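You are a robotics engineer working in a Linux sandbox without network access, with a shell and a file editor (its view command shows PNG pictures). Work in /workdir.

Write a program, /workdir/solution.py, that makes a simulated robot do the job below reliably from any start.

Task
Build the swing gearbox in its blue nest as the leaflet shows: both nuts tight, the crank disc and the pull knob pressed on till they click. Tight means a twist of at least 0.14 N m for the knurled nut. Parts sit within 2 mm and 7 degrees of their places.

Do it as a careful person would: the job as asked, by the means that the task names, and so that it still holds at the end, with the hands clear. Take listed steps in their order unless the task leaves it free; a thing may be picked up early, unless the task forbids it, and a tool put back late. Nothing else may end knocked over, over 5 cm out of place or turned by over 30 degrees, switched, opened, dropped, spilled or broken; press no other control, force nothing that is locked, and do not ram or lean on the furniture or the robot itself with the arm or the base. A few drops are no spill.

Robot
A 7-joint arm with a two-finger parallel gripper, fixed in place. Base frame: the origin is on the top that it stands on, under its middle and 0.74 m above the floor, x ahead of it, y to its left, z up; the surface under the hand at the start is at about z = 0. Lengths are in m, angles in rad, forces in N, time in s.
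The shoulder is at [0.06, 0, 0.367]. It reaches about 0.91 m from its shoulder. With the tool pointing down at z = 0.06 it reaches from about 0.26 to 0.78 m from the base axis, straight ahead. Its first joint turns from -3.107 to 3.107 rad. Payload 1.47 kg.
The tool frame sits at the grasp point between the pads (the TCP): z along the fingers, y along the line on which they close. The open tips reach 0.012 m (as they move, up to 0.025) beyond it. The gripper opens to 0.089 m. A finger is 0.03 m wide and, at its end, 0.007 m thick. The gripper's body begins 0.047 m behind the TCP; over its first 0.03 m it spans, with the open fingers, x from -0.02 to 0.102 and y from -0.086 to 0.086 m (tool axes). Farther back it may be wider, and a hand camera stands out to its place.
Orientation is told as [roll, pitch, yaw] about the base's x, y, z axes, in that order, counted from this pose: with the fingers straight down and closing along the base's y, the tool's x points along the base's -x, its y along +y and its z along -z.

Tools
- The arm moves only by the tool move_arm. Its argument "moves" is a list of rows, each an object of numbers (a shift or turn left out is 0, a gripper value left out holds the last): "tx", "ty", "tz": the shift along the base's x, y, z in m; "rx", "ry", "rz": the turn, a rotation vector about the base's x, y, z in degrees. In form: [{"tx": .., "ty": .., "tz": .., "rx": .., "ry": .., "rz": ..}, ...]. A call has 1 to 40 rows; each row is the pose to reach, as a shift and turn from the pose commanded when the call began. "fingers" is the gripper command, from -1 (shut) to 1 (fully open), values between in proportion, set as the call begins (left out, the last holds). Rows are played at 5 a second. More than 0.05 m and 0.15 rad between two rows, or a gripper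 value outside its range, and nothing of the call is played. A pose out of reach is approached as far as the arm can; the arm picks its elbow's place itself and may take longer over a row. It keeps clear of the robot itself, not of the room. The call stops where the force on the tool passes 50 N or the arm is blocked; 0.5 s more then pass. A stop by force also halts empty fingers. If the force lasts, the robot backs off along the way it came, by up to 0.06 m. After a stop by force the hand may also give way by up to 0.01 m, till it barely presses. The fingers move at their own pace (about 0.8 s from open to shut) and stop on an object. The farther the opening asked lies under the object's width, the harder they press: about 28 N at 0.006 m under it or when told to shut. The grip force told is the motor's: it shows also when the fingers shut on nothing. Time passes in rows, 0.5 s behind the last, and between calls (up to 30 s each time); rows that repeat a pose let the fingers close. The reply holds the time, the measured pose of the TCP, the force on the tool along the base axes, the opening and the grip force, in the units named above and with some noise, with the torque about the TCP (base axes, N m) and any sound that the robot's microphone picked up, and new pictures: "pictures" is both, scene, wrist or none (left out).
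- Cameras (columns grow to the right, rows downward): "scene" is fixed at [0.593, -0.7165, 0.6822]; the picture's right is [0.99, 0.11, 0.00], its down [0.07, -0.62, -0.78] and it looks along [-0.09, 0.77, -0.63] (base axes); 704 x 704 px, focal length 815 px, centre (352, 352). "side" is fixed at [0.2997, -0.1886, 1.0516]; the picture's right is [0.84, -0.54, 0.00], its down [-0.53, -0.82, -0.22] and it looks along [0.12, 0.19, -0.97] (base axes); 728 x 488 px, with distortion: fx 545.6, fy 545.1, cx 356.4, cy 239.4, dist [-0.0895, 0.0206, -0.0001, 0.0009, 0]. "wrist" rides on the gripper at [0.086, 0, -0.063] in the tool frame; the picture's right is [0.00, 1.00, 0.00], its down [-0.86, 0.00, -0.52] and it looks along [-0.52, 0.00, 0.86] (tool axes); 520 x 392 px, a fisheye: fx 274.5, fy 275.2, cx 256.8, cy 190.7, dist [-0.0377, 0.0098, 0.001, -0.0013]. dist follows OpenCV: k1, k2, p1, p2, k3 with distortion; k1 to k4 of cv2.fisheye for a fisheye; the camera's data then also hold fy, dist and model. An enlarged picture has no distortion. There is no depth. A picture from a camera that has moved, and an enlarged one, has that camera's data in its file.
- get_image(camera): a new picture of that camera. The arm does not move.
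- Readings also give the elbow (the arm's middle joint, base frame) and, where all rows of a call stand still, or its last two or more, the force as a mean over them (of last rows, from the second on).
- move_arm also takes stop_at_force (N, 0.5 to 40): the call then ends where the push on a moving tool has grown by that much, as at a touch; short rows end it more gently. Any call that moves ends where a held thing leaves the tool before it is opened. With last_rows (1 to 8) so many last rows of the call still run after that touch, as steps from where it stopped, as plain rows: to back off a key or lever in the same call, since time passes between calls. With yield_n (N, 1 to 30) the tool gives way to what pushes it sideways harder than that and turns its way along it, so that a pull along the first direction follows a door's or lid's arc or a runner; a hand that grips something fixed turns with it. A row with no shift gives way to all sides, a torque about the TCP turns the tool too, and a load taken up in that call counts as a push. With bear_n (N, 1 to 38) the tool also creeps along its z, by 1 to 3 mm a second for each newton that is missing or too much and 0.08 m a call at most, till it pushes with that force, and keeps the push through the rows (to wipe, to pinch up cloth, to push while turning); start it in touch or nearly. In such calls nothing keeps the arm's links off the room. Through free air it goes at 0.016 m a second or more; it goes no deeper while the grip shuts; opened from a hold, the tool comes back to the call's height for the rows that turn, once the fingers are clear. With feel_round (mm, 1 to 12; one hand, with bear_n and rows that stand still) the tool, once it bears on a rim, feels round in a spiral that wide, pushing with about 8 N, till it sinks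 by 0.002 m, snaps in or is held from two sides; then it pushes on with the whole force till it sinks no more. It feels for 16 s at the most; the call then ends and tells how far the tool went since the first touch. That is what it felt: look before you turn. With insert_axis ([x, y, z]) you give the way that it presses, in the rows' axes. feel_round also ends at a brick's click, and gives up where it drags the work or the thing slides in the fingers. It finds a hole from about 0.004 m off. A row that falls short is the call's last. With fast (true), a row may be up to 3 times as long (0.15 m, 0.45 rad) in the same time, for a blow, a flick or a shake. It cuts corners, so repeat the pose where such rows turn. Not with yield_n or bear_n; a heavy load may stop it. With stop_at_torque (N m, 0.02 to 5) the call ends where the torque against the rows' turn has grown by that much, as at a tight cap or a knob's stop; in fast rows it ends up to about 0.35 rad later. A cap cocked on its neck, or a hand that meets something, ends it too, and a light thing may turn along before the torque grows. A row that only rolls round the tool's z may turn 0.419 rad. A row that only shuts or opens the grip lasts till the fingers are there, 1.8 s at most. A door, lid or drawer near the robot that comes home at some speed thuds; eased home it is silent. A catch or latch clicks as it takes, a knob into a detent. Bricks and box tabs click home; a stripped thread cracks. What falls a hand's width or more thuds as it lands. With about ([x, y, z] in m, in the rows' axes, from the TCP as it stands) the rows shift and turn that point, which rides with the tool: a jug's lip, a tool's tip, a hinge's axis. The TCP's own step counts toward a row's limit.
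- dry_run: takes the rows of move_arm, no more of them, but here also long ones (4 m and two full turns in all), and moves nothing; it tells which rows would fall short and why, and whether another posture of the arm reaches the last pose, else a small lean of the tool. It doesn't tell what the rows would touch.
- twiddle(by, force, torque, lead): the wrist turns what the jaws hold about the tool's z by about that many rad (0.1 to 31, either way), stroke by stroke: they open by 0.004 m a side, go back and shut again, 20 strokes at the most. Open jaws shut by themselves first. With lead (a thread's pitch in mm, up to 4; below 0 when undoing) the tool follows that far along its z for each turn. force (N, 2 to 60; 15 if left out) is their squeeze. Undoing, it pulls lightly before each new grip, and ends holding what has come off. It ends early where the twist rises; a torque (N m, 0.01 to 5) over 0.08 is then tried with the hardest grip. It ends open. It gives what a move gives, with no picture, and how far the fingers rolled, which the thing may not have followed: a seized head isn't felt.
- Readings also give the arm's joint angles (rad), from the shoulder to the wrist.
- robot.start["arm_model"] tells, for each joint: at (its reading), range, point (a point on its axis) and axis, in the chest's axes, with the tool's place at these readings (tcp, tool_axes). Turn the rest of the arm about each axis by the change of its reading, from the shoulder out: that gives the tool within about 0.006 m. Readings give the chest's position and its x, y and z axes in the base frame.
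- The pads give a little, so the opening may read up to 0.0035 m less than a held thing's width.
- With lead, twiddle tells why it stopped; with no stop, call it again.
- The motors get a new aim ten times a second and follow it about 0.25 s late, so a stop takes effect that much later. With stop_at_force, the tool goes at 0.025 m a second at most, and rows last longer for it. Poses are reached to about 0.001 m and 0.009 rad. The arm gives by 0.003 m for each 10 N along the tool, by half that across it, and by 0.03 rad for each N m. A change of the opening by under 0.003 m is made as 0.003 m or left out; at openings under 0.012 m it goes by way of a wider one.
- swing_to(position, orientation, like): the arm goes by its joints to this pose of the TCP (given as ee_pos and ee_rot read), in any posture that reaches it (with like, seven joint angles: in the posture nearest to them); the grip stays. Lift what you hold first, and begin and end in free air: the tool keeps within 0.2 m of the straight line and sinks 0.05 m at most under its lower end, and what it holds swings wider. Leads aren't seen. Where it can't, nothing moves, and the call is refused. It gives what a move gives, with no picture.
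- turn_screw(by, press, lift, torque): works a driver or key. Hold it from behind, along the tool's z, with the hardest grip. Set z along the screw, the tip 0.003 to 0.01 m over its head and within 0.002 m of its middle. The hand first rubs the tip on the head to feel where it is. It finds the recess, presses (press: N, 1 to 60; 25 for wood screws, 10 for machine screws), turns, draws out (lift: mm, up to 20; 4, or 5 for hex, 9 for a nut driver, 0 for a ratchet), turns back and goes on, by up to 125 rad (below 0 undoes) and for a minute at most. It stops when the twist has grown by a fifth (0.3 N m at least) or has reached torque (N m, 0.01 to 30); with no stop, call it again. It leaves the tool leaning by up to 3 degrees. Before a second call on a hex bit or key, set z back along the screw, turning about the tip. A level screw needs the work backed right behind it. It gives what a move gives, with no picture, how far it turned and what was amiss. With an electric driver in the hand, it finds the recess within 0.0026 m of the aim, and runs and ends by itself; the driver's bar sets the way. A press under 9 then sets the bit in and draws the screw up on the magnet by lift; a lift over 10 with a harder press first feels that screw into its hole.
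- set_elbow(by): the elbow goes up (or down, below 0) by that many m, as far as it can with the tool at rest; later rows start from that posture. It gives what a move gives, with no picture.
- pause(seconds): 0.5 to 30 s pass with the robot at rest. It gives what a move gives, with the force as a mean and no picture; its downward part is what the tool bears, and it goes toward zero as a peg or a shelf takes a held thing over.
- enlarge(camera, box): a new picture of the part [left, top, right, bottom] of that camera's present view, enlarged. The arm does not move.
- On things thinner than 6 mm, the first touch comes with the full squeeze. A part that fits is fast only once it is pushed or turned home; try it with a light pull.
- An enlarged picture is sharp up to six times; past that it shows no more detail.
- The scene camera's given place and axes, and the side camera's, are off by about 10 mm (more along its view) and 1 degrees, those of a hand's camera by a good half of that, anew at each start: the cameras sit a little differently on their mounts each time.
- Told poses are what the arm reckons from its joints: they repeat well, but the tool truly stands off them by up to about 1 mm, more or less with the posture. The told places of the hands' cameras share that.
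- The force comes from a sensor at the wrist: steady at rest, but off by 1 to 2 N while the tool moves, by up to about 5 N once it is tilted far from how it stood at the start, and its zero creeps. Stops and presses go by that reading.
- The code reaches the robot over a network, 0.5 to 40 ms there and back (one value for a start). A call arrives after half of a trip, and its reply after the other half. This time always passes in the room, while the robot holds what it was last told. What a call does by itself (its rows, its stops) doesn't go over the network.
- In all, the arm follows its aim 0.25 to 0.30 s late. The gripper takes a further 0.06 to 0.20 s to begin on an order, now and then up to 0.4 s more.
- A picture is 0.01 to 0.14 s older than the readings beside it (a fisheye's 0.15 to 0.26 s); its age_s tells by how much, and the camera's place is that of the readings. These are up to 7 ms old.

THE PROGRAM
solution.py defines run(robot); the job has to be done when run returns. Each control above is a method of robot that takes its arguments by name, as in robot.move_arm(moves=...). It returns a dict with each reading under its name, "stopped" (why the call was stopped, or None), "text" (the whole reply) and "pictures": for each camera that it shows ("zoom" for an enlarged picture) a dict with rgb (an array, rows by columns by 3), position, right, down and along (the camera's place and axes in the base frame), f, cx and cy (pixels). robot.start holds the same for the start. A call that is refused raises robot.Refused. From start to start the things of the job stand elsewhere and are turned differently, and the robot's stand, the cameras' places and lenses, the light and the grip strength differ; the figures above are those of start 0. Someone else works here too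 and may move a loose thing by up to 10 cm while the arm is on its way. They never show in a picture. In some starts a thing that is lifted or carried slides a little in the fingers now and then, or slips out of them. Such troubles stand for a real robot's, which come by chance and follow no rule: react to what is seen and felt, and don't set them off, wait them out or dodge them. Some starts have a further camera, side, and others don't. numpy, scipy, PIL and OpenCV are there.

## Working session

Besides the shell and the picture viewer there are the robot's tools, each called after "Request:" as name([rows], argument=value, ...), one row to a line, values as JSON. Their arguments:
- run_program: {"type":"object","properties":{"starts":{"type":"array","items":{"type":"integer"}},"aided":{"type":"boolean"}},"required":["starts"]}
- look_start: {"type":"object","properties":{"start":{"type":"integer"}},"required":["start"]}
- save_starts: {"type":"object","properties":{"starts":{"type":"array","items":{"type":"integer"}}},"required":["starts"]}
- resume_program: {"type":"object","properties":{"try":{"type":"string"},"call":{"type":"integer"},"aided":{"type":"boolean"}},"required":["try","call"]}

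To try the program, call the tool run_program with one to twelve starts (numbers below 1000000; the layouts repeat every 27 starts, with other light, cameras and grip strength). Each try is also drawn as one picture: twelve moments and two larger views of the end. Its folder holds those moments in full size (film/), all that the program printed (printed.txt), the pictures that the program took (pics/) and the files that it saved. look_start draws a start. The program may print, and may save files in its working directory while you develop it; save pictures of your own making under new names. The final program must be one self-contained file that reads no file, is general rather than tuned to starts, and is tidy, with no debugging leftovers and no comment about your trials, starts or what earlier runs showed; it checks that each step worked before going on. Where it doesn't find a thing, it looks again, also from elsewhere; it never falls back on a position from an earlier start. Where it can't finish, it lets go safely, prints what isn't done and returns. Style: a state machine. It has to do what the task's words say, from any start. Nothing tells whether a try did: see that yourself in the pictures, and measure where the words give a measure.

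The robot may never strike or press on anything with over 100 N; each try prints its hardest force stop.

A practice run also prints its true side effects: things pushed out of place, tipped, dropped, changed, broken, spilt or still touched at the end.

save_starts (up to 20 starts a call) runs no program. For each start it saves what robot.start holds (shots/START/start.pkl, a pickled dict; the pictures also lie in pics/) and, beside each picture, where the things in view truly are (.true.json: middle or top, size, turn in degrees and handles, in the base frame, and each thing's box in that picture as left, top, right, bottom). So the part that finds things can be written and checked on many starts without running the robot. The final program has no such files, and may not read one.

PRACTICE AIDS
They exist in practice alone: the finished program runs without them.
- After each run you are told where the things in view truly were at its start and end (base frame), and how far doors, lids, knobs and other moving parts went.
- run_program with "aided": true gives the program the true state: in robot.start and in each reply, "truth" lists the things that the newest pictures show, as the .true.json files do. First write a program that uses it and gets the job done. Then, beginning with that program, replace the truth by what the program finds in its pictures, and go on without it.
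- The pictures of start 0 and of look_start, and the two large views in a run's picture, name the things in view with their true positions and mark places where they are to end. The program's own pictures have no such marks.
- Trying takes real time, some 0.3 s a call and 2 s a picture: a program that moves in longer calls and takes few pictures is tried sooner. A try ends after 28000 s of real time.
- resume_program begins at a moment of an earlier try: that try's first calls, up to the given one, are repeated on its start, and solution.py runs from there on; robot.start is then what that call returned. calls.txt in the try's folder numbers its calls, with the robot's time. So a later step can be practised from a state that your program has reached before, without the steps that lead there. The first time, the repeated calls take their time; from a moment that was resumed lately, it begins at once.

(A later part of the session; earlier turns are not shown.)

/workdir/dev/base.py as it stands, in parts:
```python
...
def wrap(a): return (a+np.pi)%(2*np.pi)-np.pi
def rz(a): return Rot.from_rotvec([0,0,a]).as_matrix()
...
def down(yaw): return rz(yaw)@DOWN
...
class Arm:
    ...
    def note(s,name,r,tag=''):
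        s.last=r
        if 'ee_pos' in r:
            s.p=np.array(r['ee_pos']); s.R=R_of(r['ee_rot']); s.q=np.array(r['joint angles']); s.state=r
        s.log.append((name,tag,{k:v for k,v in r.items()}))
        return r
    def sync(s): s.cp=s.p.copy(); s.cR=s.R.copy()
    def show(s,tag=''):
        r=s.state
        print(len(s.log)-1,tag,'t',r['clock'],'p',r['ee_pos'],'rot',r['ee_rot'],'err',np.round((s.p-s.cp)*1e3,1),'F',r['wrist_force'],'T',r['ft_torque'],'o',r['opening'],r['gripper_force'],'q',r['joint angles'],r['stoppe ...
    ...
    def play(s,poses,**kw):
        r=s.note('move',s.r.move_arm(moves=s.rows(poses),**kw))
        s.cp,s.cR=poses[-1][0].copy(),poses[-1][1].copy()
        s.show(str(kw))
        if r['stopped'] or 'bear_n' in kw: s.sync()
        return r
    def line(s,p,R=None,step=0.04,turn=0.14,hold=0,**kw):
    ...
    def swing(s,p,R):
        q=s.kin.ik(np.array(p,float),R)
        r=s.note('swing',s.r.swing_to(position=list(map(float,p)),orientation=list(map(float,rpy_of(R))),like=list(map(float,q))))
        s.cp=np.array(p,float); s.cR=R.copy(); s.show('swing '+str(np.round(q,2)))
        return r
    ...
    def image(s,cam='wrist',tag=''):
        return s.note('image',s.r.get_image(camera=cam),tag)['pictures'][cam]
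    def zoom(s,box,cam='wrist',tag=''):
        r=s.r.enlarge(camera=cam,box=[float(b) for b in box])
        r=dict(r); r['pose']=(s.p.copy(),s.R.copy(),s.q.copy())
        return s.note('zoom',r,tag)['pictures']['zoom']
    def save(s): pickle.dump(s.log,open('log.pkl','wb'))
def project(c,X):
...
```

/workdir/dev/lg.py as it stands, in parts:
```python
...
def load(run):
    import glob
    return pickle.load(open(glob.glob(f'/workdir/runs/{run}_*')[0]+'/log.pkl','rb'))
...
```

View /workdir/view/a.png

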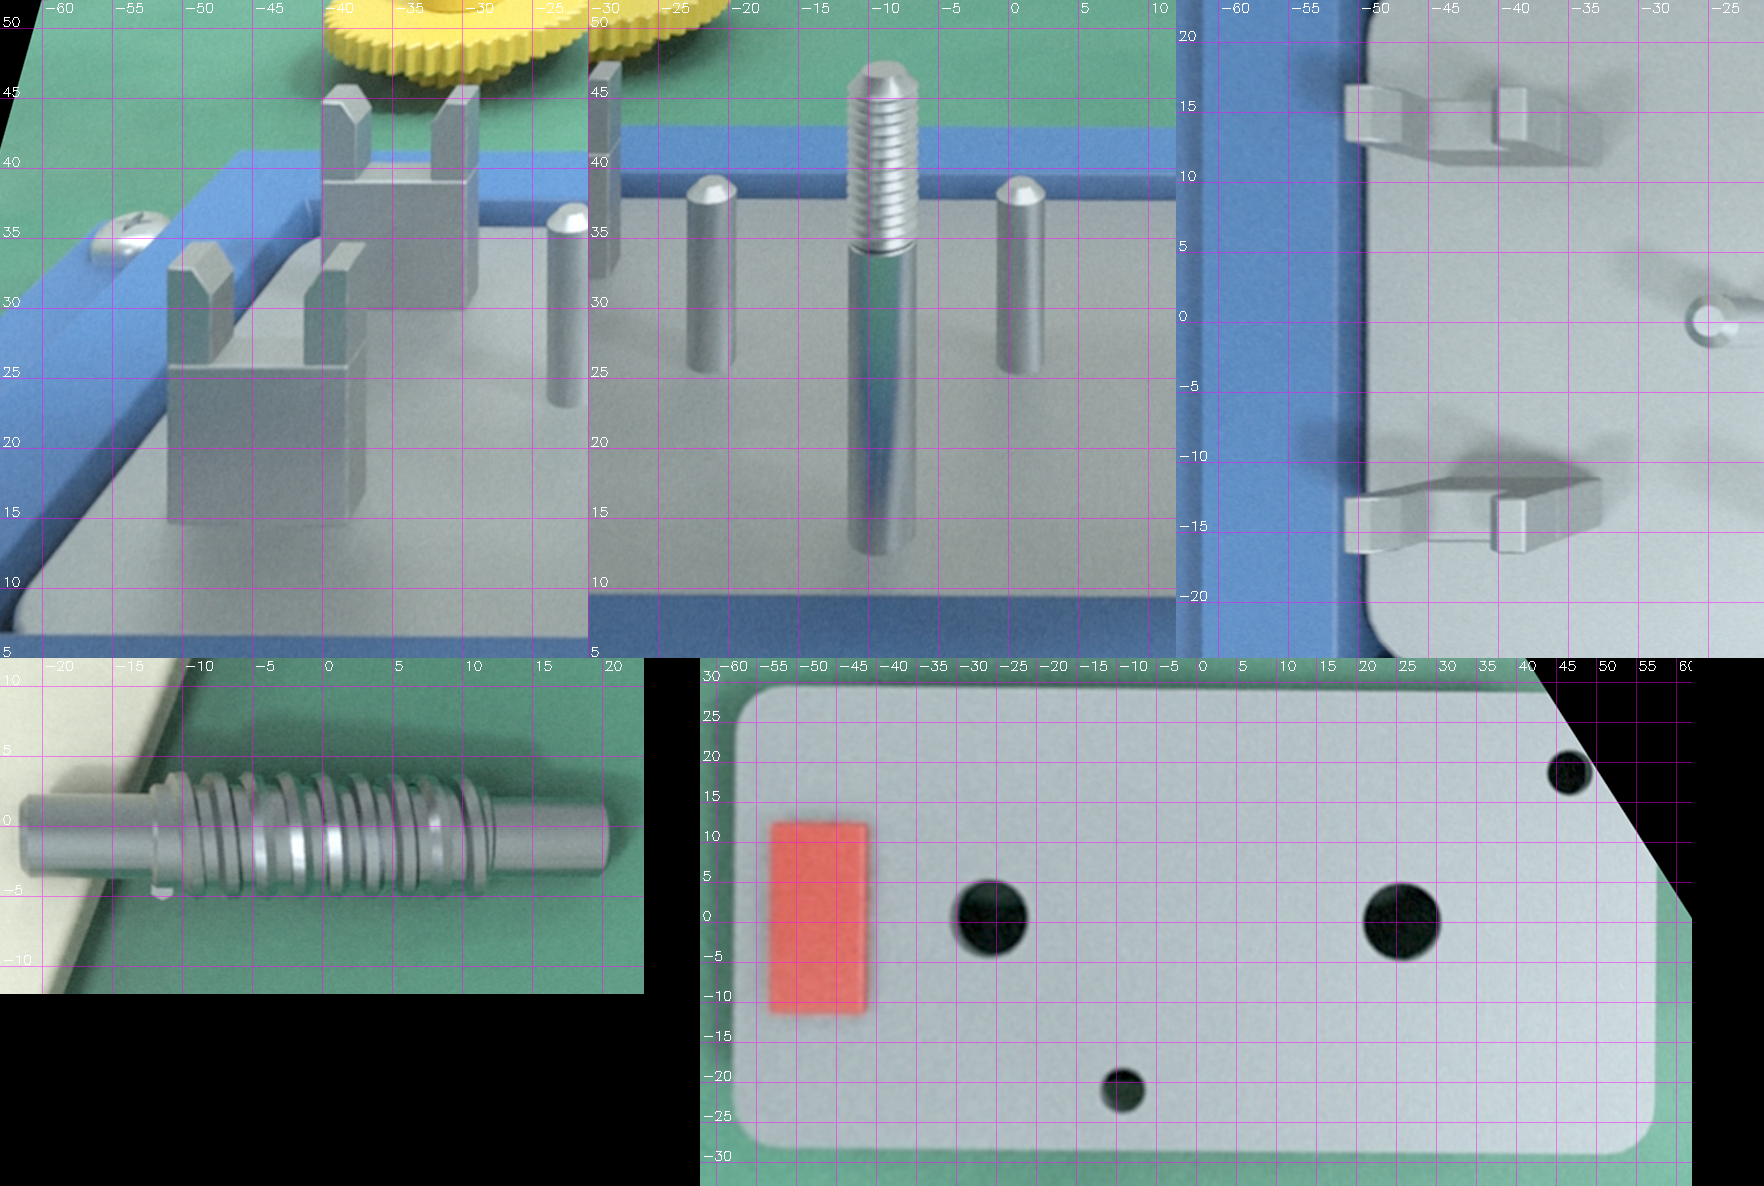

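View /workdir/view/b.png

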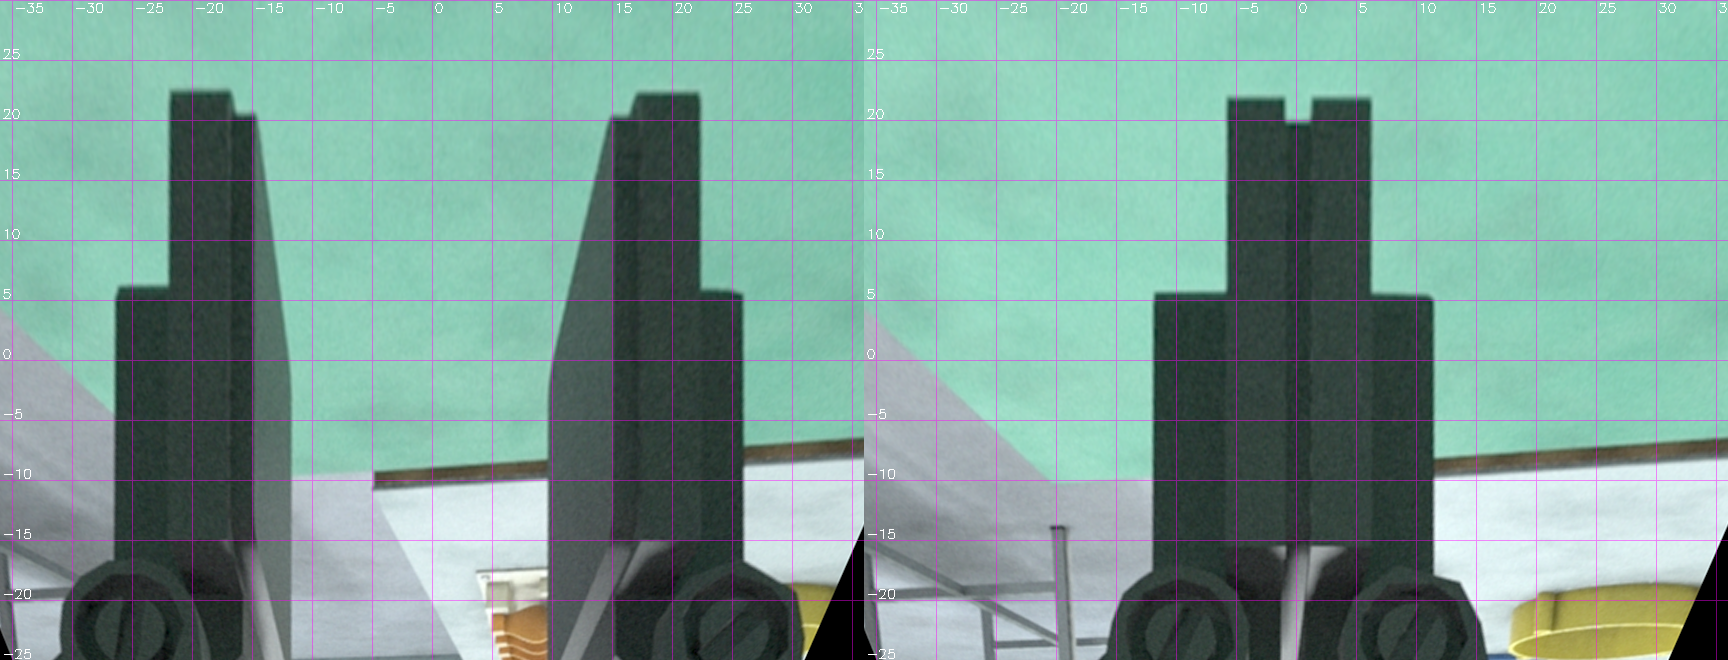

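```bash
cd /workdir; cat >> dev/base.py <<'E'
def tip(o): return 0.059098+np.sqrt(0.055**2-(o/2-0.008997)**2)+0.061-0.15
def zoom_at(a,w,X,half,tag):
    u=project(w,X)[0]; d=np.linalg.norm(X-w['position'])
    h=min(195,max(43,half/d*275))
    u=np.clip(u,[h,h],[520-h,392-h])
    return a.zoom([u[0]-h,u[1]-h,u[0]+h,u[1]+h],tag=tag)
E
cat > dev/e3.py <<'E'
def truth(a,name,near=None):
    L=[t for t in a.last.get('truth',[]) if t['name']==name]
    if near is not None: L.sort(key=lambda t:np.linalg.norm(np.array(t['centre'][:2])-near[:2]))
    return L[0] if L else None
def near_yaw(a,y,p,sym=np.pi):
    az=np.arctan2(p[1],p[0]-0.06)
    c=[y+k*sym for k in range(int(round(2*np.pi/sym)))]
    return min(c,key=lambda v:abs(wrap(v-az-np.pi/2)))
def pick(a,name,p,yaw,w,tipz,open_by=0.012,yawoff=None):
    for k in range(3):
        R=down(yaw)
        a.line(np.r_[a.cp[:2],0.12]); a.line(np.r_[p[:2],0.1],R,fingers=2*min(0.089,w+open_by)/0.089-1,hold=1)
        im=a.image(tag='pre '+name); t=truth(a,name,p); print(t)
        q=np.array(t['centre'])
        if yawoff is not None: yaw=near_yaw(a,np.radians(t['yaw'])+yawoff,q)
        if np.linalg.norm(q[:2]-p[:2])<0.003: break
        p=q
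    R=down(yaw)
    z=tipz+tip(w)
    a.line(np.r_[q[:2],z+0.02],R); a.line(np.r_[q[:2],z],stop_at_force=4)
    a.play([(a.cp,a.cR)]*4,fingers=-1)
    a.line(a.cp+[0,0,0.06],hold=1)
    im=a.image(tag='held '+name); print(truth(a,name,p))
    zoom_at(a,im,a.p+a.R@[0,0,0.025],0.03 if w<0.05 else 0.06,'held '+name)
    return z,yaw
def put(a,name,X,yaw,zseat,zfree,w):
    R=down(yaw)
    a.line(np.r_[X[:2],zfree+0.03],R); a.line(np.r_[X[:2],zfree+0.005],hold=2)
    im=a.image(tag='hover '+name); print(truth(a,name,X),truth(a,'gearbox plate'))
    zoom_at(a,im,np.r_[PL[:2],0.02],0.08,'hover plate')
    zoom_at(a,im,a.p+a.R@[0,0,0.032],0.03 if w<0.05 else 0.06,'hover '+name)
    a.line(np.r_[X[:2],zseat-0.002],stop_at_force=3,step=0.003)
    print('ABOVE SEAT',a.p[2]-zseat)
    if a.p[2]-zseat>0.0015:
        r=a.play([(a.cp,a.cR)]*3,bear_n=8,feel_round=3); print(r['text'])
        print('ABOVE SEAT',a.p[2]-zseat)
    a.play([(a.cp,a.cR)]*3,fingers=2*(w+0.007)/0.089-1)
    a.line(np.r_[a.cp[:2],0.11],hold=1)
    im=a.image(tag='after '+name); print(truth(a,name,X),truth(a,'gearbox plate'))
    zoom_at(a,im,np.r_[PL[:2],0.02],0.07,'after '+name)
PL=np.zeros(3)
def run(robot):
    a=Arm(robot)
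    S={'crank gear':[0.519,0.027],'idler gear':[0.451,0.315],'worm gear':[0.338,0.326],'steel worm':[0.399,0.161],'gearbox cover':[0.683,-0.333]}
    try:
        a.swing([0.42,-0.05,0.25],down(1.0)); a.image(); 
        T={t['name']:t for t in a.last['truth']}
        for t in robot.start['truth']: T.setdefault(t['name'],t)
        print(T)
        pl=T['gearbox plate']; PL[:]=pl['centre']; py=np.radians(pl['yaw'])
        at=lambda x,y: PL+rz(py)@[x/1e3,y/1e3,0]
        P=lambda n: np.array(T[n]['centre']) if n in T else np.r_[S[n],0]
        z,yaw=pick(a,'steel worm',P('steel worm'),1.5,0.042,0.0008,yawoff=0)
        put(a,'steel worm',at(-44.5,0),near_yaw(a,py,PL),z+0.0245,z+0.034,0.042)
        for n,x,w,tz in [('crank gear',26,0.012,0.0065),('idler gear',0,0.012,0.011),('worm gear',-26,0.009,0.0205)]:
            z,yaw=pick(a,n,P(n),py+np.pi/2+0.5,w,tz)
            put(a,n,at(x,0),py+np.pi/2,z+0.014,z+0.032,w)
        t=T['gearbox cover']
        z,yaw=pick(a,'gearbox cover',P('gearbox cover'),1.0,0.058,0.008,yawoff=0,open_by=0.02)
        t=truth(a,'gearbox cover') or t
        y2=py+np.round(wrap(yaw-np.radians(t['yaw']))/np.pi)*np.pi
        put(a,'gearbox cover',at(0,0),y2,z+0.014,z+0.053,0.058)
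    finally:
        a.save()
E
cat dev/base.py dev/e3.py > solution.py
```

```text
(no output)
```

Request:
run_program(starts=[23], aided=true)

```text
start 23: the program ran to its end; ended at 122 s after 105 calls; force stops 2, the hardest at 62 N; side effects: none; picture: runs/008_start23/film.png
truly, at the start (base frame, m): crank gear middle [0.515, 0.031, 0.017], turned -106.0 degrees; idler gear middle [0.449, 0.314, 0.01], turned 36.0 degrees; worm gear middle [0.334, 0.326, 0.018], turned 68.0 degrees; steel worm middle [0.396, 0.159, 0.004], turned 2.0 degrees; gearbox cover middle [0.68, -0.334, 0.014], turned 63.0 degrees; knurled nut middle [0.511, -0.17, 0.006], turned 82.0 degrees; knurled nut middle [0.332, -0.116, 0.006], turned -171.0 degrees; crank disc middle [0.629, -0.073, 0.009], turned -133.0 degrees; pull knob middle [0.587, -0.257, 0.01], turned -79.0 degrees; gearbox leaflet middle [0.64, 0.137, 0.133], turned -42.0 degrees; gearbox plate middle [0.439, -0.051, 0.028], turned -45.0 degrees
truly, at the end (base frame, m): crank gear middle [0.457, -0.069, 0.031], turned -135.0 degrees; idler gear middle [0.431, 0.351, 0.011], turned 30.0 degrees; worm gear middle [0.421, -0.032, 0.032], turned 39.0 degrees; steel worm middle [0.408, -0.019, 0.028], turned -45.0 degrees; gearbox cover middle [0.439, -0.051, 0.028], turned -45.0 degrees; knurled nut middle [0.511, -0.17, 0.006], turned 82.0 degrees; knurled nut middle [0.332, -0.116, 0.006], turned -171.0 degrees; crank disc middle [0.374, -0.197, 0.009], turned 133.0 degrees; pull knob middle [0.587, -0.257, 0.01], turned -79.0 degrees; gearbox plate middle [0.439, -0.051, 0.028], turned -45.0 degrees; gearbox leaflet middle [0.552, 0.162, 0.133], turned -74.0 degrees
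[-0.005, 0.0, -0.783] err [-0.2 -0.   0.3] F [-0.1, -0.7, -0.8] T [0.1, -0.02, 0.0] o 0.0579 28.0 q [1.203, 0.639, -1.237, 2.485, 1.025, 0.714, 3.068] None {"joints allow a turn about the tool's z of": [0.0, -6.283], 'stops so far': '2, the hardest at 62 N'}
97 {} t 115.6 p [0.4383, -0.051, 0.0869] rot [0.0, 0.0, -0.783] err [-0.7  0.  -0.4] F [0.2, -0.3, -0.5] T [0.04, 0.02, 0.0] o 0.0579 28.1 q [1.101, 0.672, -1.11, 2.471, 1.122, 0.667, 3.002] None {'mean force': [0.24, -0.11, -1.08], "joints allow a turn about the tool's z of": [0.175, -6.283], 'stops so far': '2, the hardest at 62 N'}
{'name': 'gearbox cover', 'centre': [0.438, -0.051, 0.071], 'size': [0.116, 0.058, 0.027], 'yaw': -45.0, 'tilt': 0, 'foot_top_z': [0.057, 0.085]} {'name': 'gearbox plate', 'centre': [0.439, -0.05, 0.028], 'size': [0.116, 0.058, 0.039], 'yaw': -45.0, 'tilt': 0, 'foot_top_z': [0.008, 0.047]}
101 {'stop_at_force': 3} t 119.7 p [0.4391, -0.0509, 0.0438] rot [0.0, -0.002, -0.783] err [0.1 0.1 2.5] F [-0.4, 0.3, -0.3] T [-0.02, 0.0, -0.02] o 0.0579 27.9 q [0.965, 0.766, -0.934, 2.419, 1.281, 0.62, 2.899] stopped in row 16: the force on the tool changed by as much as was asked; the commanded pose now lies on the row's line, as far along as the tool got {"joints allow a turn about the tool's z of": [0.175, -6.283], 'stops so far': '2, the hardest at 62 N', 'stopped in row 16': "the force on the tool changed by as much as was asked; the commanded pose now lies on the row's line, as far along as the tool got"}
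ABOVE SEAT 0.000468417351506642
102 {'fingers': 0.4606741573033708} t 121.0 p [0.4391, -0.0509, 0.0438] rot [0.0, -0.002, -0.783] err [0. 0. 0.] F [0.2, 0.2, -0.3] T [-0.04, 0.02, 0.0] o 0.0653 0.1 q [0.965, 0.766, -0.934, 2.419, 1.281, 0.62, 2.899] None {'mean force': [0.02, 0.0, -0.43], "joints allow a turn about the tool's z of": [0.175, -6.283], 'stops so far': '2, the hardest at 62 N'}
103 {} t 122.2 p [0.4383, -0.0506, 0.1104] rot [0.0, -0.002, -0.783] err [-0.8  0.3  0.4] F [0.4, 0.2, -0.2] T [-0.03, 0.06, 0.0] o 0.0653 0.2 q [1.192, 0.632, -1.223, 2.489, 1.035, 0.702, 3.058] None {"joints allow a turn about the tool's z of": [0.0, -6.283], 'stops so far': '2, the hardest at 62 N'}
{'name': 'gearbox cover', 'centre': [0.439, -0.051, 0.028], 'size': [0.116, 0.058, 0.027], 'yaw': -45.0, 'tilt': 0, 'foot_top_z': [0.014, 0.041]} {'name': 'gearbox plate', 'centre': [0.439, -0.051, 0.028], 'size': [0.116, 0.058, 0.039], 'yaw': -45.0, 'tilt': 0, 'foot_top_z': [0.008, 0.047]}
```

```bash
cd /workdir; cat > dev/pr.sh <<'E'
sed -e 's/"joints allow[^]]*\]//; s/, .stops so far[^}]*}//; s/.stopped in row [0-9]*.: ".*//; s/the force on the tool changed by as much as was asked.*got/FORCE/; s/.size.: \[[^]]*\], //g; s/ q \[[^]]*\]//; s/ T \[[^]]*\]//; s/None//' /workdir/runs/$1_*/printed.txt | cut -c1-${2:-230}
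E
bash dev/pr.sh 008 | grep -v "^[0-9]* {} .*F \[-*0\.[0-9], -*0\.[0-9], -*0\.[0-9]\]" | head -90
```

```text
1 swing [-0.14 -0.25  0.    2.54  0.    0.85  2.  ] t 5.8 p [0.4203, -0.0503, 0.2499] rot [-0.001, 0.002, 1.0] err [ 0.3 -0.3 -0.1] F [0.2, 0.1, 0.1] o 0.089 0.0  {}
{'crank gear': {'name': 'crank gear', 'centre': [0.515, 0.031, 0.017], 'yaw': -106.0, 'tilt': 0, 'foot_top_z': [0.0, 0.034]}, 'idler gear': {'name': 'idler gear', 'centre': [0.449, 0.314, 0.01], 'yaw': 36.0, 'tilt': 0, 'foot_top_z
4 {'fingers': 0.21348314606741603} t 9.2 p [0.3961, 0.1598, 0.1004] rot [0.002, 0.005, 1.501] err [0.1 0.8 0.4] F [0.1, -0.3, 0.0] o 0.0541 0.1  {}
{'name': 'steel worm', 'centre': [0.396, 0.159, 0.004], 'yaw': 2.0, 'tilt': 176, 'foot_top_z': [0.0, 0.009]}
7 {'stop_at_force': 4} t 13.6 p [0.3962, 0.159, 0.0246] rot [-0.002, 0.0, -3.108] err [0.2 0.  0. ] F [-0.3, -0.3, -0.1] o 0.0541 0.1  {}
8 {'fingers': -1} t 15.4 p [0.3963, 0.159, 0.0247] rot [-0.002, 0.0, -3.108] err [0.3 0.  0.1] F [-0.2, -0.1, -0.1] o 0.0419 27.5  {'mean force': [-0.14, -0.08, 0.05], }
{'name': 'steel worm', 'centre': [0.396, 0.159, 0.065], 'yaw': 2.0, 'tilt': 176, 'foot_top_z': [0.059, 0.07]}
{'name': 'steel worm', 'centre': [0.407, -0.019, 0.043], 'yaw': -45.0, 'tilt': 176, 'foot_top_z': [0.038, 0.048]} {'name': 'gearbox plate', 'centre': [0.439, -0.051, 0.028], 'yaw': -45.0, 'tilt': 0, 'foot_top_z': [0.008, 0.047]}
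17 {'stop_at_force': 3} t 21.8 p [0.4079, -0.019, 0.0486] rot [0.0, 0.002, 2.359] err [0.4 0.5 1.5] F [-0.3, 0.1, 0.2] o 0.0419 27.5 stopped in row 6: FORCE {, 
ABOVE SEAT -0.0004722768092873461
18 {'fingers': 0.101123595505618} t 23.2 p [0.4071, -0.0193, 0.0487] rot [0.0, 0.002, 2.359] err [-0.8 -0.3  0.1] F [0.0, -0.2, -0.2] o 0.0486 0.1  {'mean force': [-0.05, -0.12, -0.02], }
{'name': 'steel worm', 'centre': [0.408, -0.019, 0.028], 'yaw': -45.0, 'tilt': 180, 'foot_top_z': [0.024, 0.033]} {'name': 'gearbox plate', 'centre': [0.439, -0.051, 0.028], 'yaw': -45.0, 'tilt': 0, 'foot_top_z': [0.008, 0.047]}
23 {'fingers': -0.4606741573033708} t 27.6 p [0.5147, 0.031, 0.0997] rot [0.004, -0.004, 1.285] err [-0.3 -0.  -0.3] F [0.0, -0.2, -0.1] o 0.024 0.1  {}
{'name': 'crank gear', 'centre': [0.515, 0.031, 0.017], 'yaw': -106.0, 'tilt': 0, 'foot_top_z': [0.0, 0.034]}
26 {'stop_at_force': 4} t 30.0 p [0.5144, 0.0307, 0.0318] rot [0.003, -0.003, 1.286] err [-0.6 -0.3  0.3] F [0.1, -0.1, 0.2] o 0.024 0.1  {}
27 {'fingers': -1} t 31.8 p [0.5144, 0.0308, 0.0318] rot [0.003, -0.003, 1.286] err [-0.6 -0.2  0.3] F [-0.2, -0.1, 0.2] o 0.0122 27.8  {'mean force': [-0.12, 0.01, 0.02], }
{'name': 'crank gear', 'centre': [0.514, 0.03, 0.077], 'yaw': -106.0, 'tilt': 0, 'foot_top_z': [0.06, 0.094]}
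{'name': 'crank gear', 'centre': [0.457, -0.07, 0.054], 'yaw': -135.0, 'tilt': 0, 'foot_top_z': [0.037, 0.071]} {'name': 'gearbox plate', 'centre': [0.439, -0.051, 0.028], 'yaw': -45.0, 'tilt': 0, 'foot_top_z': [0.008, 0.047]}
36 {'stop_at_force': 3} t 38.5 p [0.4573, -0.0703, 0.0456] rot [0.002, -0.002, 0.783] err [-0.1 -0.9  2.1] F [0.0, 0.1, 0.1] o 0.0122 28.1 stopped in row 9: FORCE {, 
ABOVE SEAT 8.371533086633937e-05
37 {'fingers': -0.5730337078651686} t 39.8 p [0.4572, -0.0704, 0.0455] rot [0.002, -0.002, 0.783] err [-0.1 -0.1 -0.1] F [0.0, -0.2, 0.1] o 0.0189 0.1  {'mean force': [0.12, -0.13, -0.04], }
{'name': 'crank gear', 'centre': [0.457, -0.07, 0.031], 'yaw': -135.0, 'tilt': 0, 'foot_top_z': [0.014, 0.048]} {'name': 'gearbox plate', 'centre': [0.439, -0.051, 0.028], 'yaw': -45.0, 'tilt': 0, 'foot_top_z': [0.008, 0.047]}
42 {'fingers': -0.4606741573033708} t 44.7 p [0.4412, 0.3132, 0.1007] rot [-0.002, 0.005, 1.279] err [-7.8 -0.8  0.7] F [-14.8, -9.7, 10.4] o 0.023 0.0  {}
{'name': 'idler gear', 'centre': [0.435, 0.337, 0.012], 'yaw': 33.0, 'tilt': 32, 'foot_top_z': [-0.007, 0.032]}
44 {} t 45.5 p [0.4472, 0.3156, 0.1201] rot [0.002, 0.002, 1.284] err [-1.8  1.6  0.1] F [-1.5, 0.3, 1.0] o 0.0243 0.1  {}
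45 {'fingers': -0.4606741573033708} t 46.5 p [0.4345, 0.3357, 0.1076] rot [-0.031, -0.016, 1.261] err [-0.5 -1.3  7.6] F [-10.0, -8.9, 16.0] o 0.0253 0.9  {}
{'name': 'idler gear', 'centre': [0.431, 0.349, 0.011], 'yaw': 30.0, 'tilt': 29, 'foot_top_z': [-0.007, 0.03]}
47 {} t 47.3 p [0.4343, 0.3374, 0.12] rot [-0.002, 0.0, 1.281] err [-0.7  0.4  0. ] F [-1.5, -1.1, 0.8] o 0.024 0.0  {}
48 {'fingers': -0.4606741573033708} t 48.2 p [0.4334, 0.3426, 0.1146] rot [0.0, 0.002, 1.281] err [ 2.4 -6.4 14.6] F [-1.6, 0.9, 0.6] o 0.024 0.1 stopped in row 2: the force on the tool passed its limit at 50 N (the readings are f
{'name': 'idler gear', 'centre': [0.431, 0.349, 0.011], 'yaw': 30.0, 'tilt': 27, 'foot_top_z': [-0.007, 0.03]}
50 {} t 49.3 p [0.434, 0.3438, 0.1104] rot [-0.049, -0.017, 1.264] err [ 3.  -5.2 54.4] F [-3.9, -2.3, 2.7] o 0.0243 0.1 stopped in row 2: the force on the tool passed its limit at 62 N (the readings are from after the stop); the 
51 {'stop_at_force': 4} t 50.2 p [0.4338, 0.3438, 0.1105] rot [-0.043, -0.014, 1.262] err [ 2.8 -5.2 74.5] F [-3.3, -2.3, 2.9] o 0.0243 0.0 stopped in row 1: FORCE {
52 {'fingers': -1} t 52.0 p [0.4344, 0.345, 0.1106] rot [-0.038, -0.021, 1.271] err [0.6 1.2 0.1] F [0.3, 0.1, 0.0] o 0.0 20.5  {'mean force': [-0.34, -0.47, 0.32], 
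{'name': 'idler gear', 'centre': [0.431, 0.351, 0.011], 'yaw': 30.0, 'tilt': 26, 'foot_top_z': [-0.007, 0.029]}
{'name': 'idler gear', 'centre': [0.431, 0.351, 0.011], 'yaw': 30.0, 'tilt': 26, 'foot_top_z': [-0.007, 0.029]} {'name': 'gearbox plate', 'centre': [0.439, -0.051, 0.028], 'yaw': -45.0, 'tilt': 0, 'foot_top_z': [0.008, 0.047]}
61 {'stop_at_force': 3} t 59.7 p [0.44, -0.0498, 0.0533] rot [0.004, -0.005, 0.794] err [1.  1.2 5.3] F [-0.4, -0.3, 0.4] o 0.0 19.8 stopped in row 9: FORCE {
ABOVE SEAT 0.003283715330866341
62 {'bear_n': 8, 'feel_round': 3} t 76.9 p [0.442, -0.0527, 0.0534] rot [0.002, -0.01, 0.791] err [ 2.  -2.9  0.1] F [1.7, 2.5, 6.0] o 0.0 20.8  {'mean force': [0.26, 1.9, 7.78], , 'the tool went since the first touch': [0.0019, -
clock: 76.9
ee_pos: [0.442, -0.0527, 0.0534]
ee_rot: [0.002, -0.01, 0.791]
wrist_force: [1.7, 2.5, 6.0]
mean force: [0.26, 1.9, 7.78]
ft_torque: [0.06, -0.02, 0.0]
opening: 0.0
gripper_force: 20.8
joint angles: [-0.183, 0.391, 0.035, 2.538, -0.021, 0.208, 2.222]
elbow: [0.2179, -0.0271, 0.618]
joints allow a turn about the tool's z of: [1.745, -6.109]
the tool went since the first touch: [0.0019, -0.0028, 0.0]
chest position: [0.0, -0.0, 0.3669]
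chest axes: [[1.0, 0.0, 0.0001], [0.0, 1.0, 0.0], [-0.0001, 0.0, 1.0]]
stops so far: 2, the hardest at 62 N
ABOVE SEAT 0.0033837153308663437
63 {'fingers': -0.5730337078651686} t 78.9 p [0.4402, -0.0515, 0.0528] rot [0.005, -0.011, 0.793] err [-1.8  1.2 -0.6] F [-1.3, 2.1, 0.3] o 0.0189 0.0  {'mean force': [-1.26, 1.58, 0.68], 
{'name': 'idler gear', 'centre': [0.431, 0.351, 0.011], 'yaw': 30.0, 'tilt': 26, 'foot_top_z': [-0.007, 0.029]} {'name': 'gearbox plate', 'centre': [0.439, -0.051, 0.028], 'yaw': -45.0, 'tilt': 0, 'foot_top_z': [0.008, 0.047]}
68 {'fingers': -0.5280898876404494} t 83.9 p [0.3313, 0.3255, 0.0966] rot [0.002, 0.007, 1.285] err [-2.7 -0.5 -3.4] F [0.0, -0.2, 0.0] o 0.0221 0.1  {
{'name': 'worm gear', 'centre': [0.334, 0.326, 0.018], 'yaw': 68.0, 'tilt': 0, 'foot_top_z': [0.0, 0.036]}
71 {'stop_at_force': 4} t 86.4 p [0.3315, 0.3249, 0.0432] rot [0.0, 0.007, 1.285] err [-2.5 -1.1 -2.2] F [0.2, -0.1, 0.5] o 0.0221 0.5 stopped in row 1: FORCE {
72 {'fingers': -1} t 88.1 p [0.3317, 0.3249, 0.0435] rot [0.0, 0.007, 1.285] err [0.2 0.  0.3] F [0.7, 0.2, 1.0] o 0.009 27.7  {'mean force': [0.47, 0.06, 0.59], 
{'name': 'worm gear', 'centre': [0.332, 0.326, 0.078], 'yaw': 68.0, 'tilt': 1, 'foot_top_z': [0.06, 0.096]}
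{'name': 'worm gear', 'centre': [0.422, -0.031, 0.057], 'yaw': 39.0, 'tilt': 1, 'foot_top_z': [0.039, 0.075]} {'name': 'gearbox plate', 'centre': [0.439, -0.051, 0.028], 'yaw': -45.0, 'tilt': 0, 'foot_top_z': [0.008, 0.047]}
81 {'stop_at_force': 3} t 95.0 p [0.4205, -0.033, 0.0712] rot [-0.002, 0.002, 0.785] err [-0.1 -0.4 13.8] F [-0.1, -0.3, -0.2] o 0.009 27.6 stopped in row 6: FORCE {
ABOVE SEAT 0.011786153833038396
82 {'bear_n': 8, 'feel_round': 3} t 99.2 p [0.4201, -0.0338, 0.0572] rot [0.005, -0.005, 0.783] err [ -0.4  -0.8 -14. ] F [0.3, 0.1, -0.2] o 0.009 28.1 stopped in row 3: it sank and bears again, or is held from two sides; the comm
clock: 99.2
ee_pos: [0.4201, -0.0338, 0.0572]
ee_rot: [0.005, -0.005, 0.783]
wrist_force: [0.3, 0.1, -0.2]
mean force: [-2.26, -0.03, 5.58]
ft_torque: [0.0, 0.05, 0.01]
opening: 0.009
gripper_force: 28.1
joint angles: [0.04, 0.34, -0.096, 2.616, 0.208, 0.192, 2.103]
elbow: [0.2069, 0.001, 0.626]
joints allow a turn about the tool's z of: [1.745, -6.109]
the tool went since the first touch: [-0.0006, -0.0007, -0.0139]
chest position: [0.0, -0.0, 0.3669]
chest axes: [[1.0, 0.0, 0.0], [0.0, 1.0, 0.0], [0.0, 0.0, 1.0]]
stops so far: 2, the hardest at 62 N
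stopped in row 3: it sank and bears again, or is held from two sides; the commanded pose is now the measured one
ABOVE SEAT -0.0022138461669616027
83 {'fingers': -0.6404494382022472} t 100.6 p [0.4202, -0.0339, 0.0574] rot [0.004, -0.005, 0.785] err [ 0.1 -0.1  0.2] F [0.7, -0.3, 0.7] o 0.0154 0.0  {'mean force': [0.34, -0.4, 0.6], 
{'name': 'worm gear', 'centre': [0.421, -0.032, 0.032], 'yaw': 38.0, 'tilt': 0, 'foot_top_z': [0.014, 0.05]} {'name': 'gearbox plate', 'centre': [0.439, -0.05, 0.028], 'yaw': -45.0, 'tilt': 0, 'foot_top_z': [0.008, 0.047]}
88 {'fingers': 0.752808988764045} t 105.6 p [0.6801, -0.3337, 0.0999] rot [-0.002, 0.003, 1.002] err [ 0.1  0.3 -0.1] F [-0.1, 0.0, 0.0] o 0.0774 0.0  {
{'name': 'gearbox cover', 'centre': [0.68, -0.334, 0.014], 'yaw': 63.0, 'tilt': 0, 'foot_top_z': [0.0, 0.027]}
91 {'stop_at_force': 4} t 108.0 p [0.6799, -0.3336, 0.0291] rot [-0.005, -0.003, 1.099] err [-0.1  0.4 -0.2] F [0.0, -0.1, -0.2] o 0.0774 0.1  {
92 {'fingers': -1} t 109.7 p [0.6798, -0.3341, 0.0295] rot [-0.002, 0.002, 1.099] err [-0.2 -0.1  0.2] F [0.0, -0.2, -0.1] o 0.0579 28.1  {'mean force': [-0.08, -0.25, -0.17], 
{'name': 'gearbox cover', 'centre': [0.68, -0.334, 0.073], 'yaw': 63.0, 'tilt': 0, 'foot_top_z': [0.06, 0.087]}
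{'name': 'gearbox cover', 'centre': [0.438, -0.051, 0.071], 'yaw': -45.0, 'tilt': 0, 'foot_top_z': [0.057, 0.085]} {'name': 'gearbox plate', 'centre': [0.439, -0.05, 0.028], 'yaw': -45.0, 'tilt': 0, 'foot_top_z': [0.008, 0.047]}
```

View /workdir/runs/008_start23/film.png

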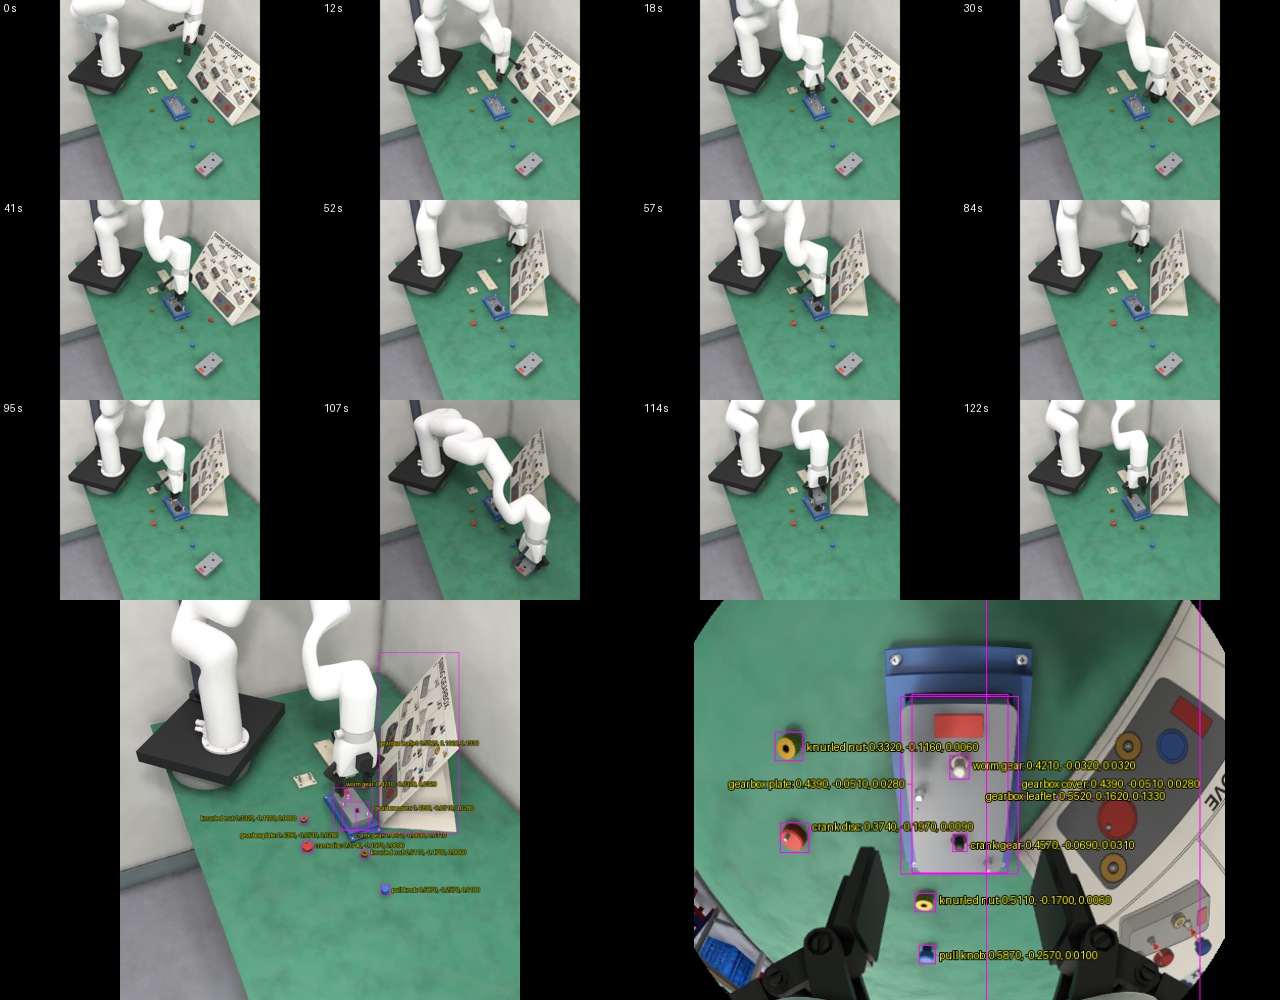

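```bash
cd /workdir; cat > dev/layouts.py <<'E'
import json,numpy as np,glob,pickle
from dev.base import rz
LAY={}
for s in range(40):
    T=LAY.setdefault(s%27,{})
    for c in ['scene','side','wrist']:
        try: j=json.load(open(f'/workdir/shots/{s}/pics/000_{c}.true.json'))
        except: continue
        for t in j['things']:
            n=t['name']
            if n=='knurled nut':
                if n in T and np.linalg.norm(np.array(T[n]['centre'])-t['centre'])>0.01: n='knurled nut2'
            T.setdefault(n,t)
if __name__=='__main__':
  for s,T in LAY.items():
    o=f'{s:2d} '
    if 'gearbox leaflet' in T:
        l=T['gearbox leaflet']; R=rz(np.radians(l['yaw'])); c=np.array(l['centre'])
        for n,t in sorted(T.items()):
            d=R.T@(np.array(t['centre'])-c)*1e3
            if n=='gearbox plate': o=o[:3]+f"PL({d[0]:.0f},{d[1]:.0f},{t['yaw']-l['yaw']:.0f}) "+o[3:]
            elif n!='gearbox leaflet' and abs(d[0])<330 and d[1]>-190: o+=f"{n}({d[0]:.0f},{d[1]:.0f}) "
        o+=' robot '+str(np.round((R.T@(np.array([0.06,0,0])-c))[:2]*1e3))
    print(o)
E
python3 -m dev.layouts
```

```text
 0 PL(12,-270,-5) worm gear(-152,-143)  robot [-288. -509.]
 1 PL(2,-279,0) crank disc(296,-135) idler gear(-160,-142) knurled nut2(34,-182) worm gear(-31,-154)  robot [-260. -570.]
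 2 
 3 PL(-15,-287,0) crank gear(5,-190) gearbox cover(256,-172) idler gear(-81,-182) worm gear(-168,-132)  robot [-291. -589.]
 4 PL(-30,-266,2) crank gear(-256,-160) idler gear(-130,-155) steel worm(-57,-158)  robot [ 422. -508.]
 5 PL(-14,-245,-2) crank gear(-294,-58) knurled nut2(310,-157) steel worm(-11,-155) worm gear(-108,-154)  robot [-160. -441.]
 6 PL(-12,-279,0) crank gear(-174,-157) worm gear(-320,-45)  robot [-137. -446.]
 7 PL(-52,-274,-3) crank gear(-159,-180) idler gear(-272,-111) knurled nut(-18,-147)  robot [-262. -427.]
 8 PL(15,-286,0) crank gear(-83,-151) gearbox cover(315,-163) worm gear(-241,-117)  robot [-117. -439.]
 9 PL(8,-281,1) crank gear(-173,-165) idler gear(-73,-162) steel worm(-240,-88)  robot [-330. -509.]
10 PL(-23,-278,-2) idler gear(-21,-168) steel worm(-210,-119) worm gear(45,-172)  robot [ -81. -499.]
11 PL(39,-266,-1) crank gear(-119,-145) idler gear(108,-155)  robot [-107. -442.]
12 PL(13,-280,2) crank gear(103,-157) idler gear(-138,-151)  robot [-228. -489.]
13 
14 PL(33,-283,0) idler gear(30,-159) steel worm(-84,-183) worm gear(127,-147)  robot [-244. -545.]
15 PL(-38,-284,0) gearbox cover(33,-180) idler gear(-286,-151) knurled nut(-74,-131) worm gear(-145,-171)  robot [-100. -524.]
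16 
17 PL(22,-285,1) crank disc(116,-173) idler gear(-60,-160) knurled nut(288,-187) pull knob(207,-145) steel worm(-156,-150)  robot [ 476. -521.]
18 
19 
20 
21 PL(19,-283,-1) crank gear(-12,-170) knurled nut2(145,-151)  robot [-299. -517.]
22 PL(95,-264,4) idler gear(30,-161) steel worm(-276,-144)  robot [-168. -560.]
23 PL(-24,-274,-3) crank disc(132,-163) crank gear(-22,-162) idler gear(-260,4) steel worm(-196,-147)  robot [-339. -490.]
24 PL(-76,-237,5) gearbox cover(109,-184) knurled nut(-5,-158) worm gear(-105,-157)  robot [-213. -478.]
25 PL(47,-282,1) crank disc(257,-119) crank gear(-118,-174) idler gear(8,-186) knurled nut2(204,-153)  robot [ -95. -531.]
26 PL(4,-278,2) crank disc(106,-132) gearbox cover(258,-174) idler gear(-147,-163) steel worm(2,-189)  robot [ 438. -483.]
```

```bash
cd /workdir; python3 - <<'E'
s=open('dev/e3.py').read()
i=s.index('def run(robot)')
s=s[:i]+'''
def brief(r):
    print('   >>',[l for l in r['text'].split('\\n') if not l.startswith(('chest','elbow','joint','ee_','clock','wrist_f'))])
def nut(a,p,X,py):
    z,yaw=pick(a,'knurled nut',p,py+np.pi/2+0.3,0.017,0.005)
    R=down(py+np.pi/2+0.3)
    a.line(np.r_[X[:2],z+0.08],R); a.line(np.r_[X[:2],z+0.054],hold=2)
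    im=a.image(tag='hover nut'); print(truth(a,'knurled nut',X))
    zoom_at(a,im,np.r_[PL[:2],0.03],0.08,'hover plate')
    zoom_at(a,im,a.p+a.R@[0,0,0.028],0.03,'hover nut')
    a.line(np.r_[X[:2],z+0.040],stop_at_force=3,step=0.003)
    print('NUT BOTTOM',a.p[2]-z)
    if a.p[2]-z>0.0465:
        r=a.play([(a.cp,a.cR)]*3,bear_n=6,feel_round=2); brief(r)
        print('NUT BOTTOM',a.p[2]-z)
    for k in range(4):
        r=a.note('tw',a.r.twiddle(by=20,force=15,torque=0.18,lead=0.8)); a.sync(); a.show('twiddle'); brief(r)
        print('NUT BOTTOM',a.p[2]-z)
        im=a.image(tag='tw'); print(truth(a,'knurled nut',X))
        zoom_at(a,im,a.p+a.R@[0,0,0.028],0.03,'tw')
        if r['stopped']: break
    a.line(np.r_[a.cp[:2],0.12])
def cap(a,name,p,X,yaw,w,tz):
    z,_=pick(a,name,p,yaw,w,tz)
    a.line(np.r_[X[:2],z+0.08],down(yaw)); a.line(np.r_[X[:2],z+0.057],hold=2)
    im=a.image(tag='hover '+name); print(truth(a,name,X))
    zoom_at(a,im,np.r_[PL[:2],0.03],0.08,'hover plate')
    zoom_at(a,im,a.p+a.R@[0,0,0.028],0.03,'hover '+name)
    r=a.line(np.r_[X[:2],z+0.038],stop_at_force=3,step=0.003); brief(r)
    print('BOTTOM',a.p[2]-z)
    for f in (6,12,20,30):
        r=a.play([(a.cp,a.cR)]*8,bear_n=f); brief(r)
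        print('BOTTOM',a.p[2]-z)
        im=a.image(tag='press'); print(truth(a,name,X))
    zoom_at(a,im,a.p+a.R@[0,0,0.028],0.03,'pressed '+name)
    a.play([(a.cp,a.cR)]*3,fingers=2*(w+0.007)/0.089-1)
    a.line(np.r_[a.cp[:2],0.11],hold=1)
    im=a.image(tag='after '+name); print(truth(a,name,X))
    zoom_at(a,im,np.r_[PL[:2],0.04],0.07,'after '+name)
def run(robot):
    a=Arm(robot)
    S={'crank gear':[0.134,0.306],'idler gear':[0.558,0.048],'worm gear':[0.378,0.227],'steel worm':[0.496,-0.132],'gearbox cover':[0.619,-0.117],'crank disc':[0.452,-0.078],'pull knob':[0.516,-0.295]}
    try:
        a.swing([0.42,-0.05,0.25],down(1.0)); a.image(); 
        T={t['name']:t for t in a.last['truth']}
        pl=T['gearbox plate']; PL[:]=pl['centre']; py=np.radians(pl['yaw'])
        at=lambda x,y: PL+rz(py)@[x/1e3,y/1e3,0]
        P=lambda n: np.array(T[n]['centre']) if n in T else np.r_[S[n],0]
        z,yaw=pick(a,'steel worm',P('steel worm'),1.5,0.042,0.0008,yawoff=0)
        put(a,'steel worm',at(-44.5,0),near_yaw(a,py,PL),z+0.0245,z+0.034,0.042)
        for n,x,w,tz,o in [('crank gear',26,0.012,0.0065,1.2),('idler gear',0,0.012,0.011,0),('worm gear',-26,0.009,0.0205,0.2)]:
            z,yaw=pick(a,n,P(n),py+np.pi/2+o,w,tz)
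            put(a,n,at(x,0),py+np.pi/2,z+0.014,z+0.032,w)
        t=T['gearbox cover']
        z,yaw=pick(a,'gearbox cover',P('gearbox cover'),1.0,0.058,0.008,yawoff=0,open_by=0.02)
        t=truth(a,'gearbox cover') or t
        y2=py+np.round(wrap(yaw-np.radians(t['yaw']))/np.pi)*np.pi
        put(a,'gearbox cover',at(0,0),y2,z+0.014,z+0.053,0.058)
        nut(a,np.array([0.6,-0.188,0]),at(-9,-21.3),py)
        nut(a,np.array([0.758,-0.168,0]),at(47,19),py)
        cap(a,'pull knob',P('pull knob'),at(-26,0),py+np.radians(130),0.019,0.009)
        cap(a,'crank disc',P('crank disc'),at(26,0),py+np.radians(42),0.025,0.0015)
    finally:
        a.save()
'''
open('dev/e4.py','w').write(s)
E
cat dev/base.py dev/e4.py > solution.py
```

```text
(no output)
```

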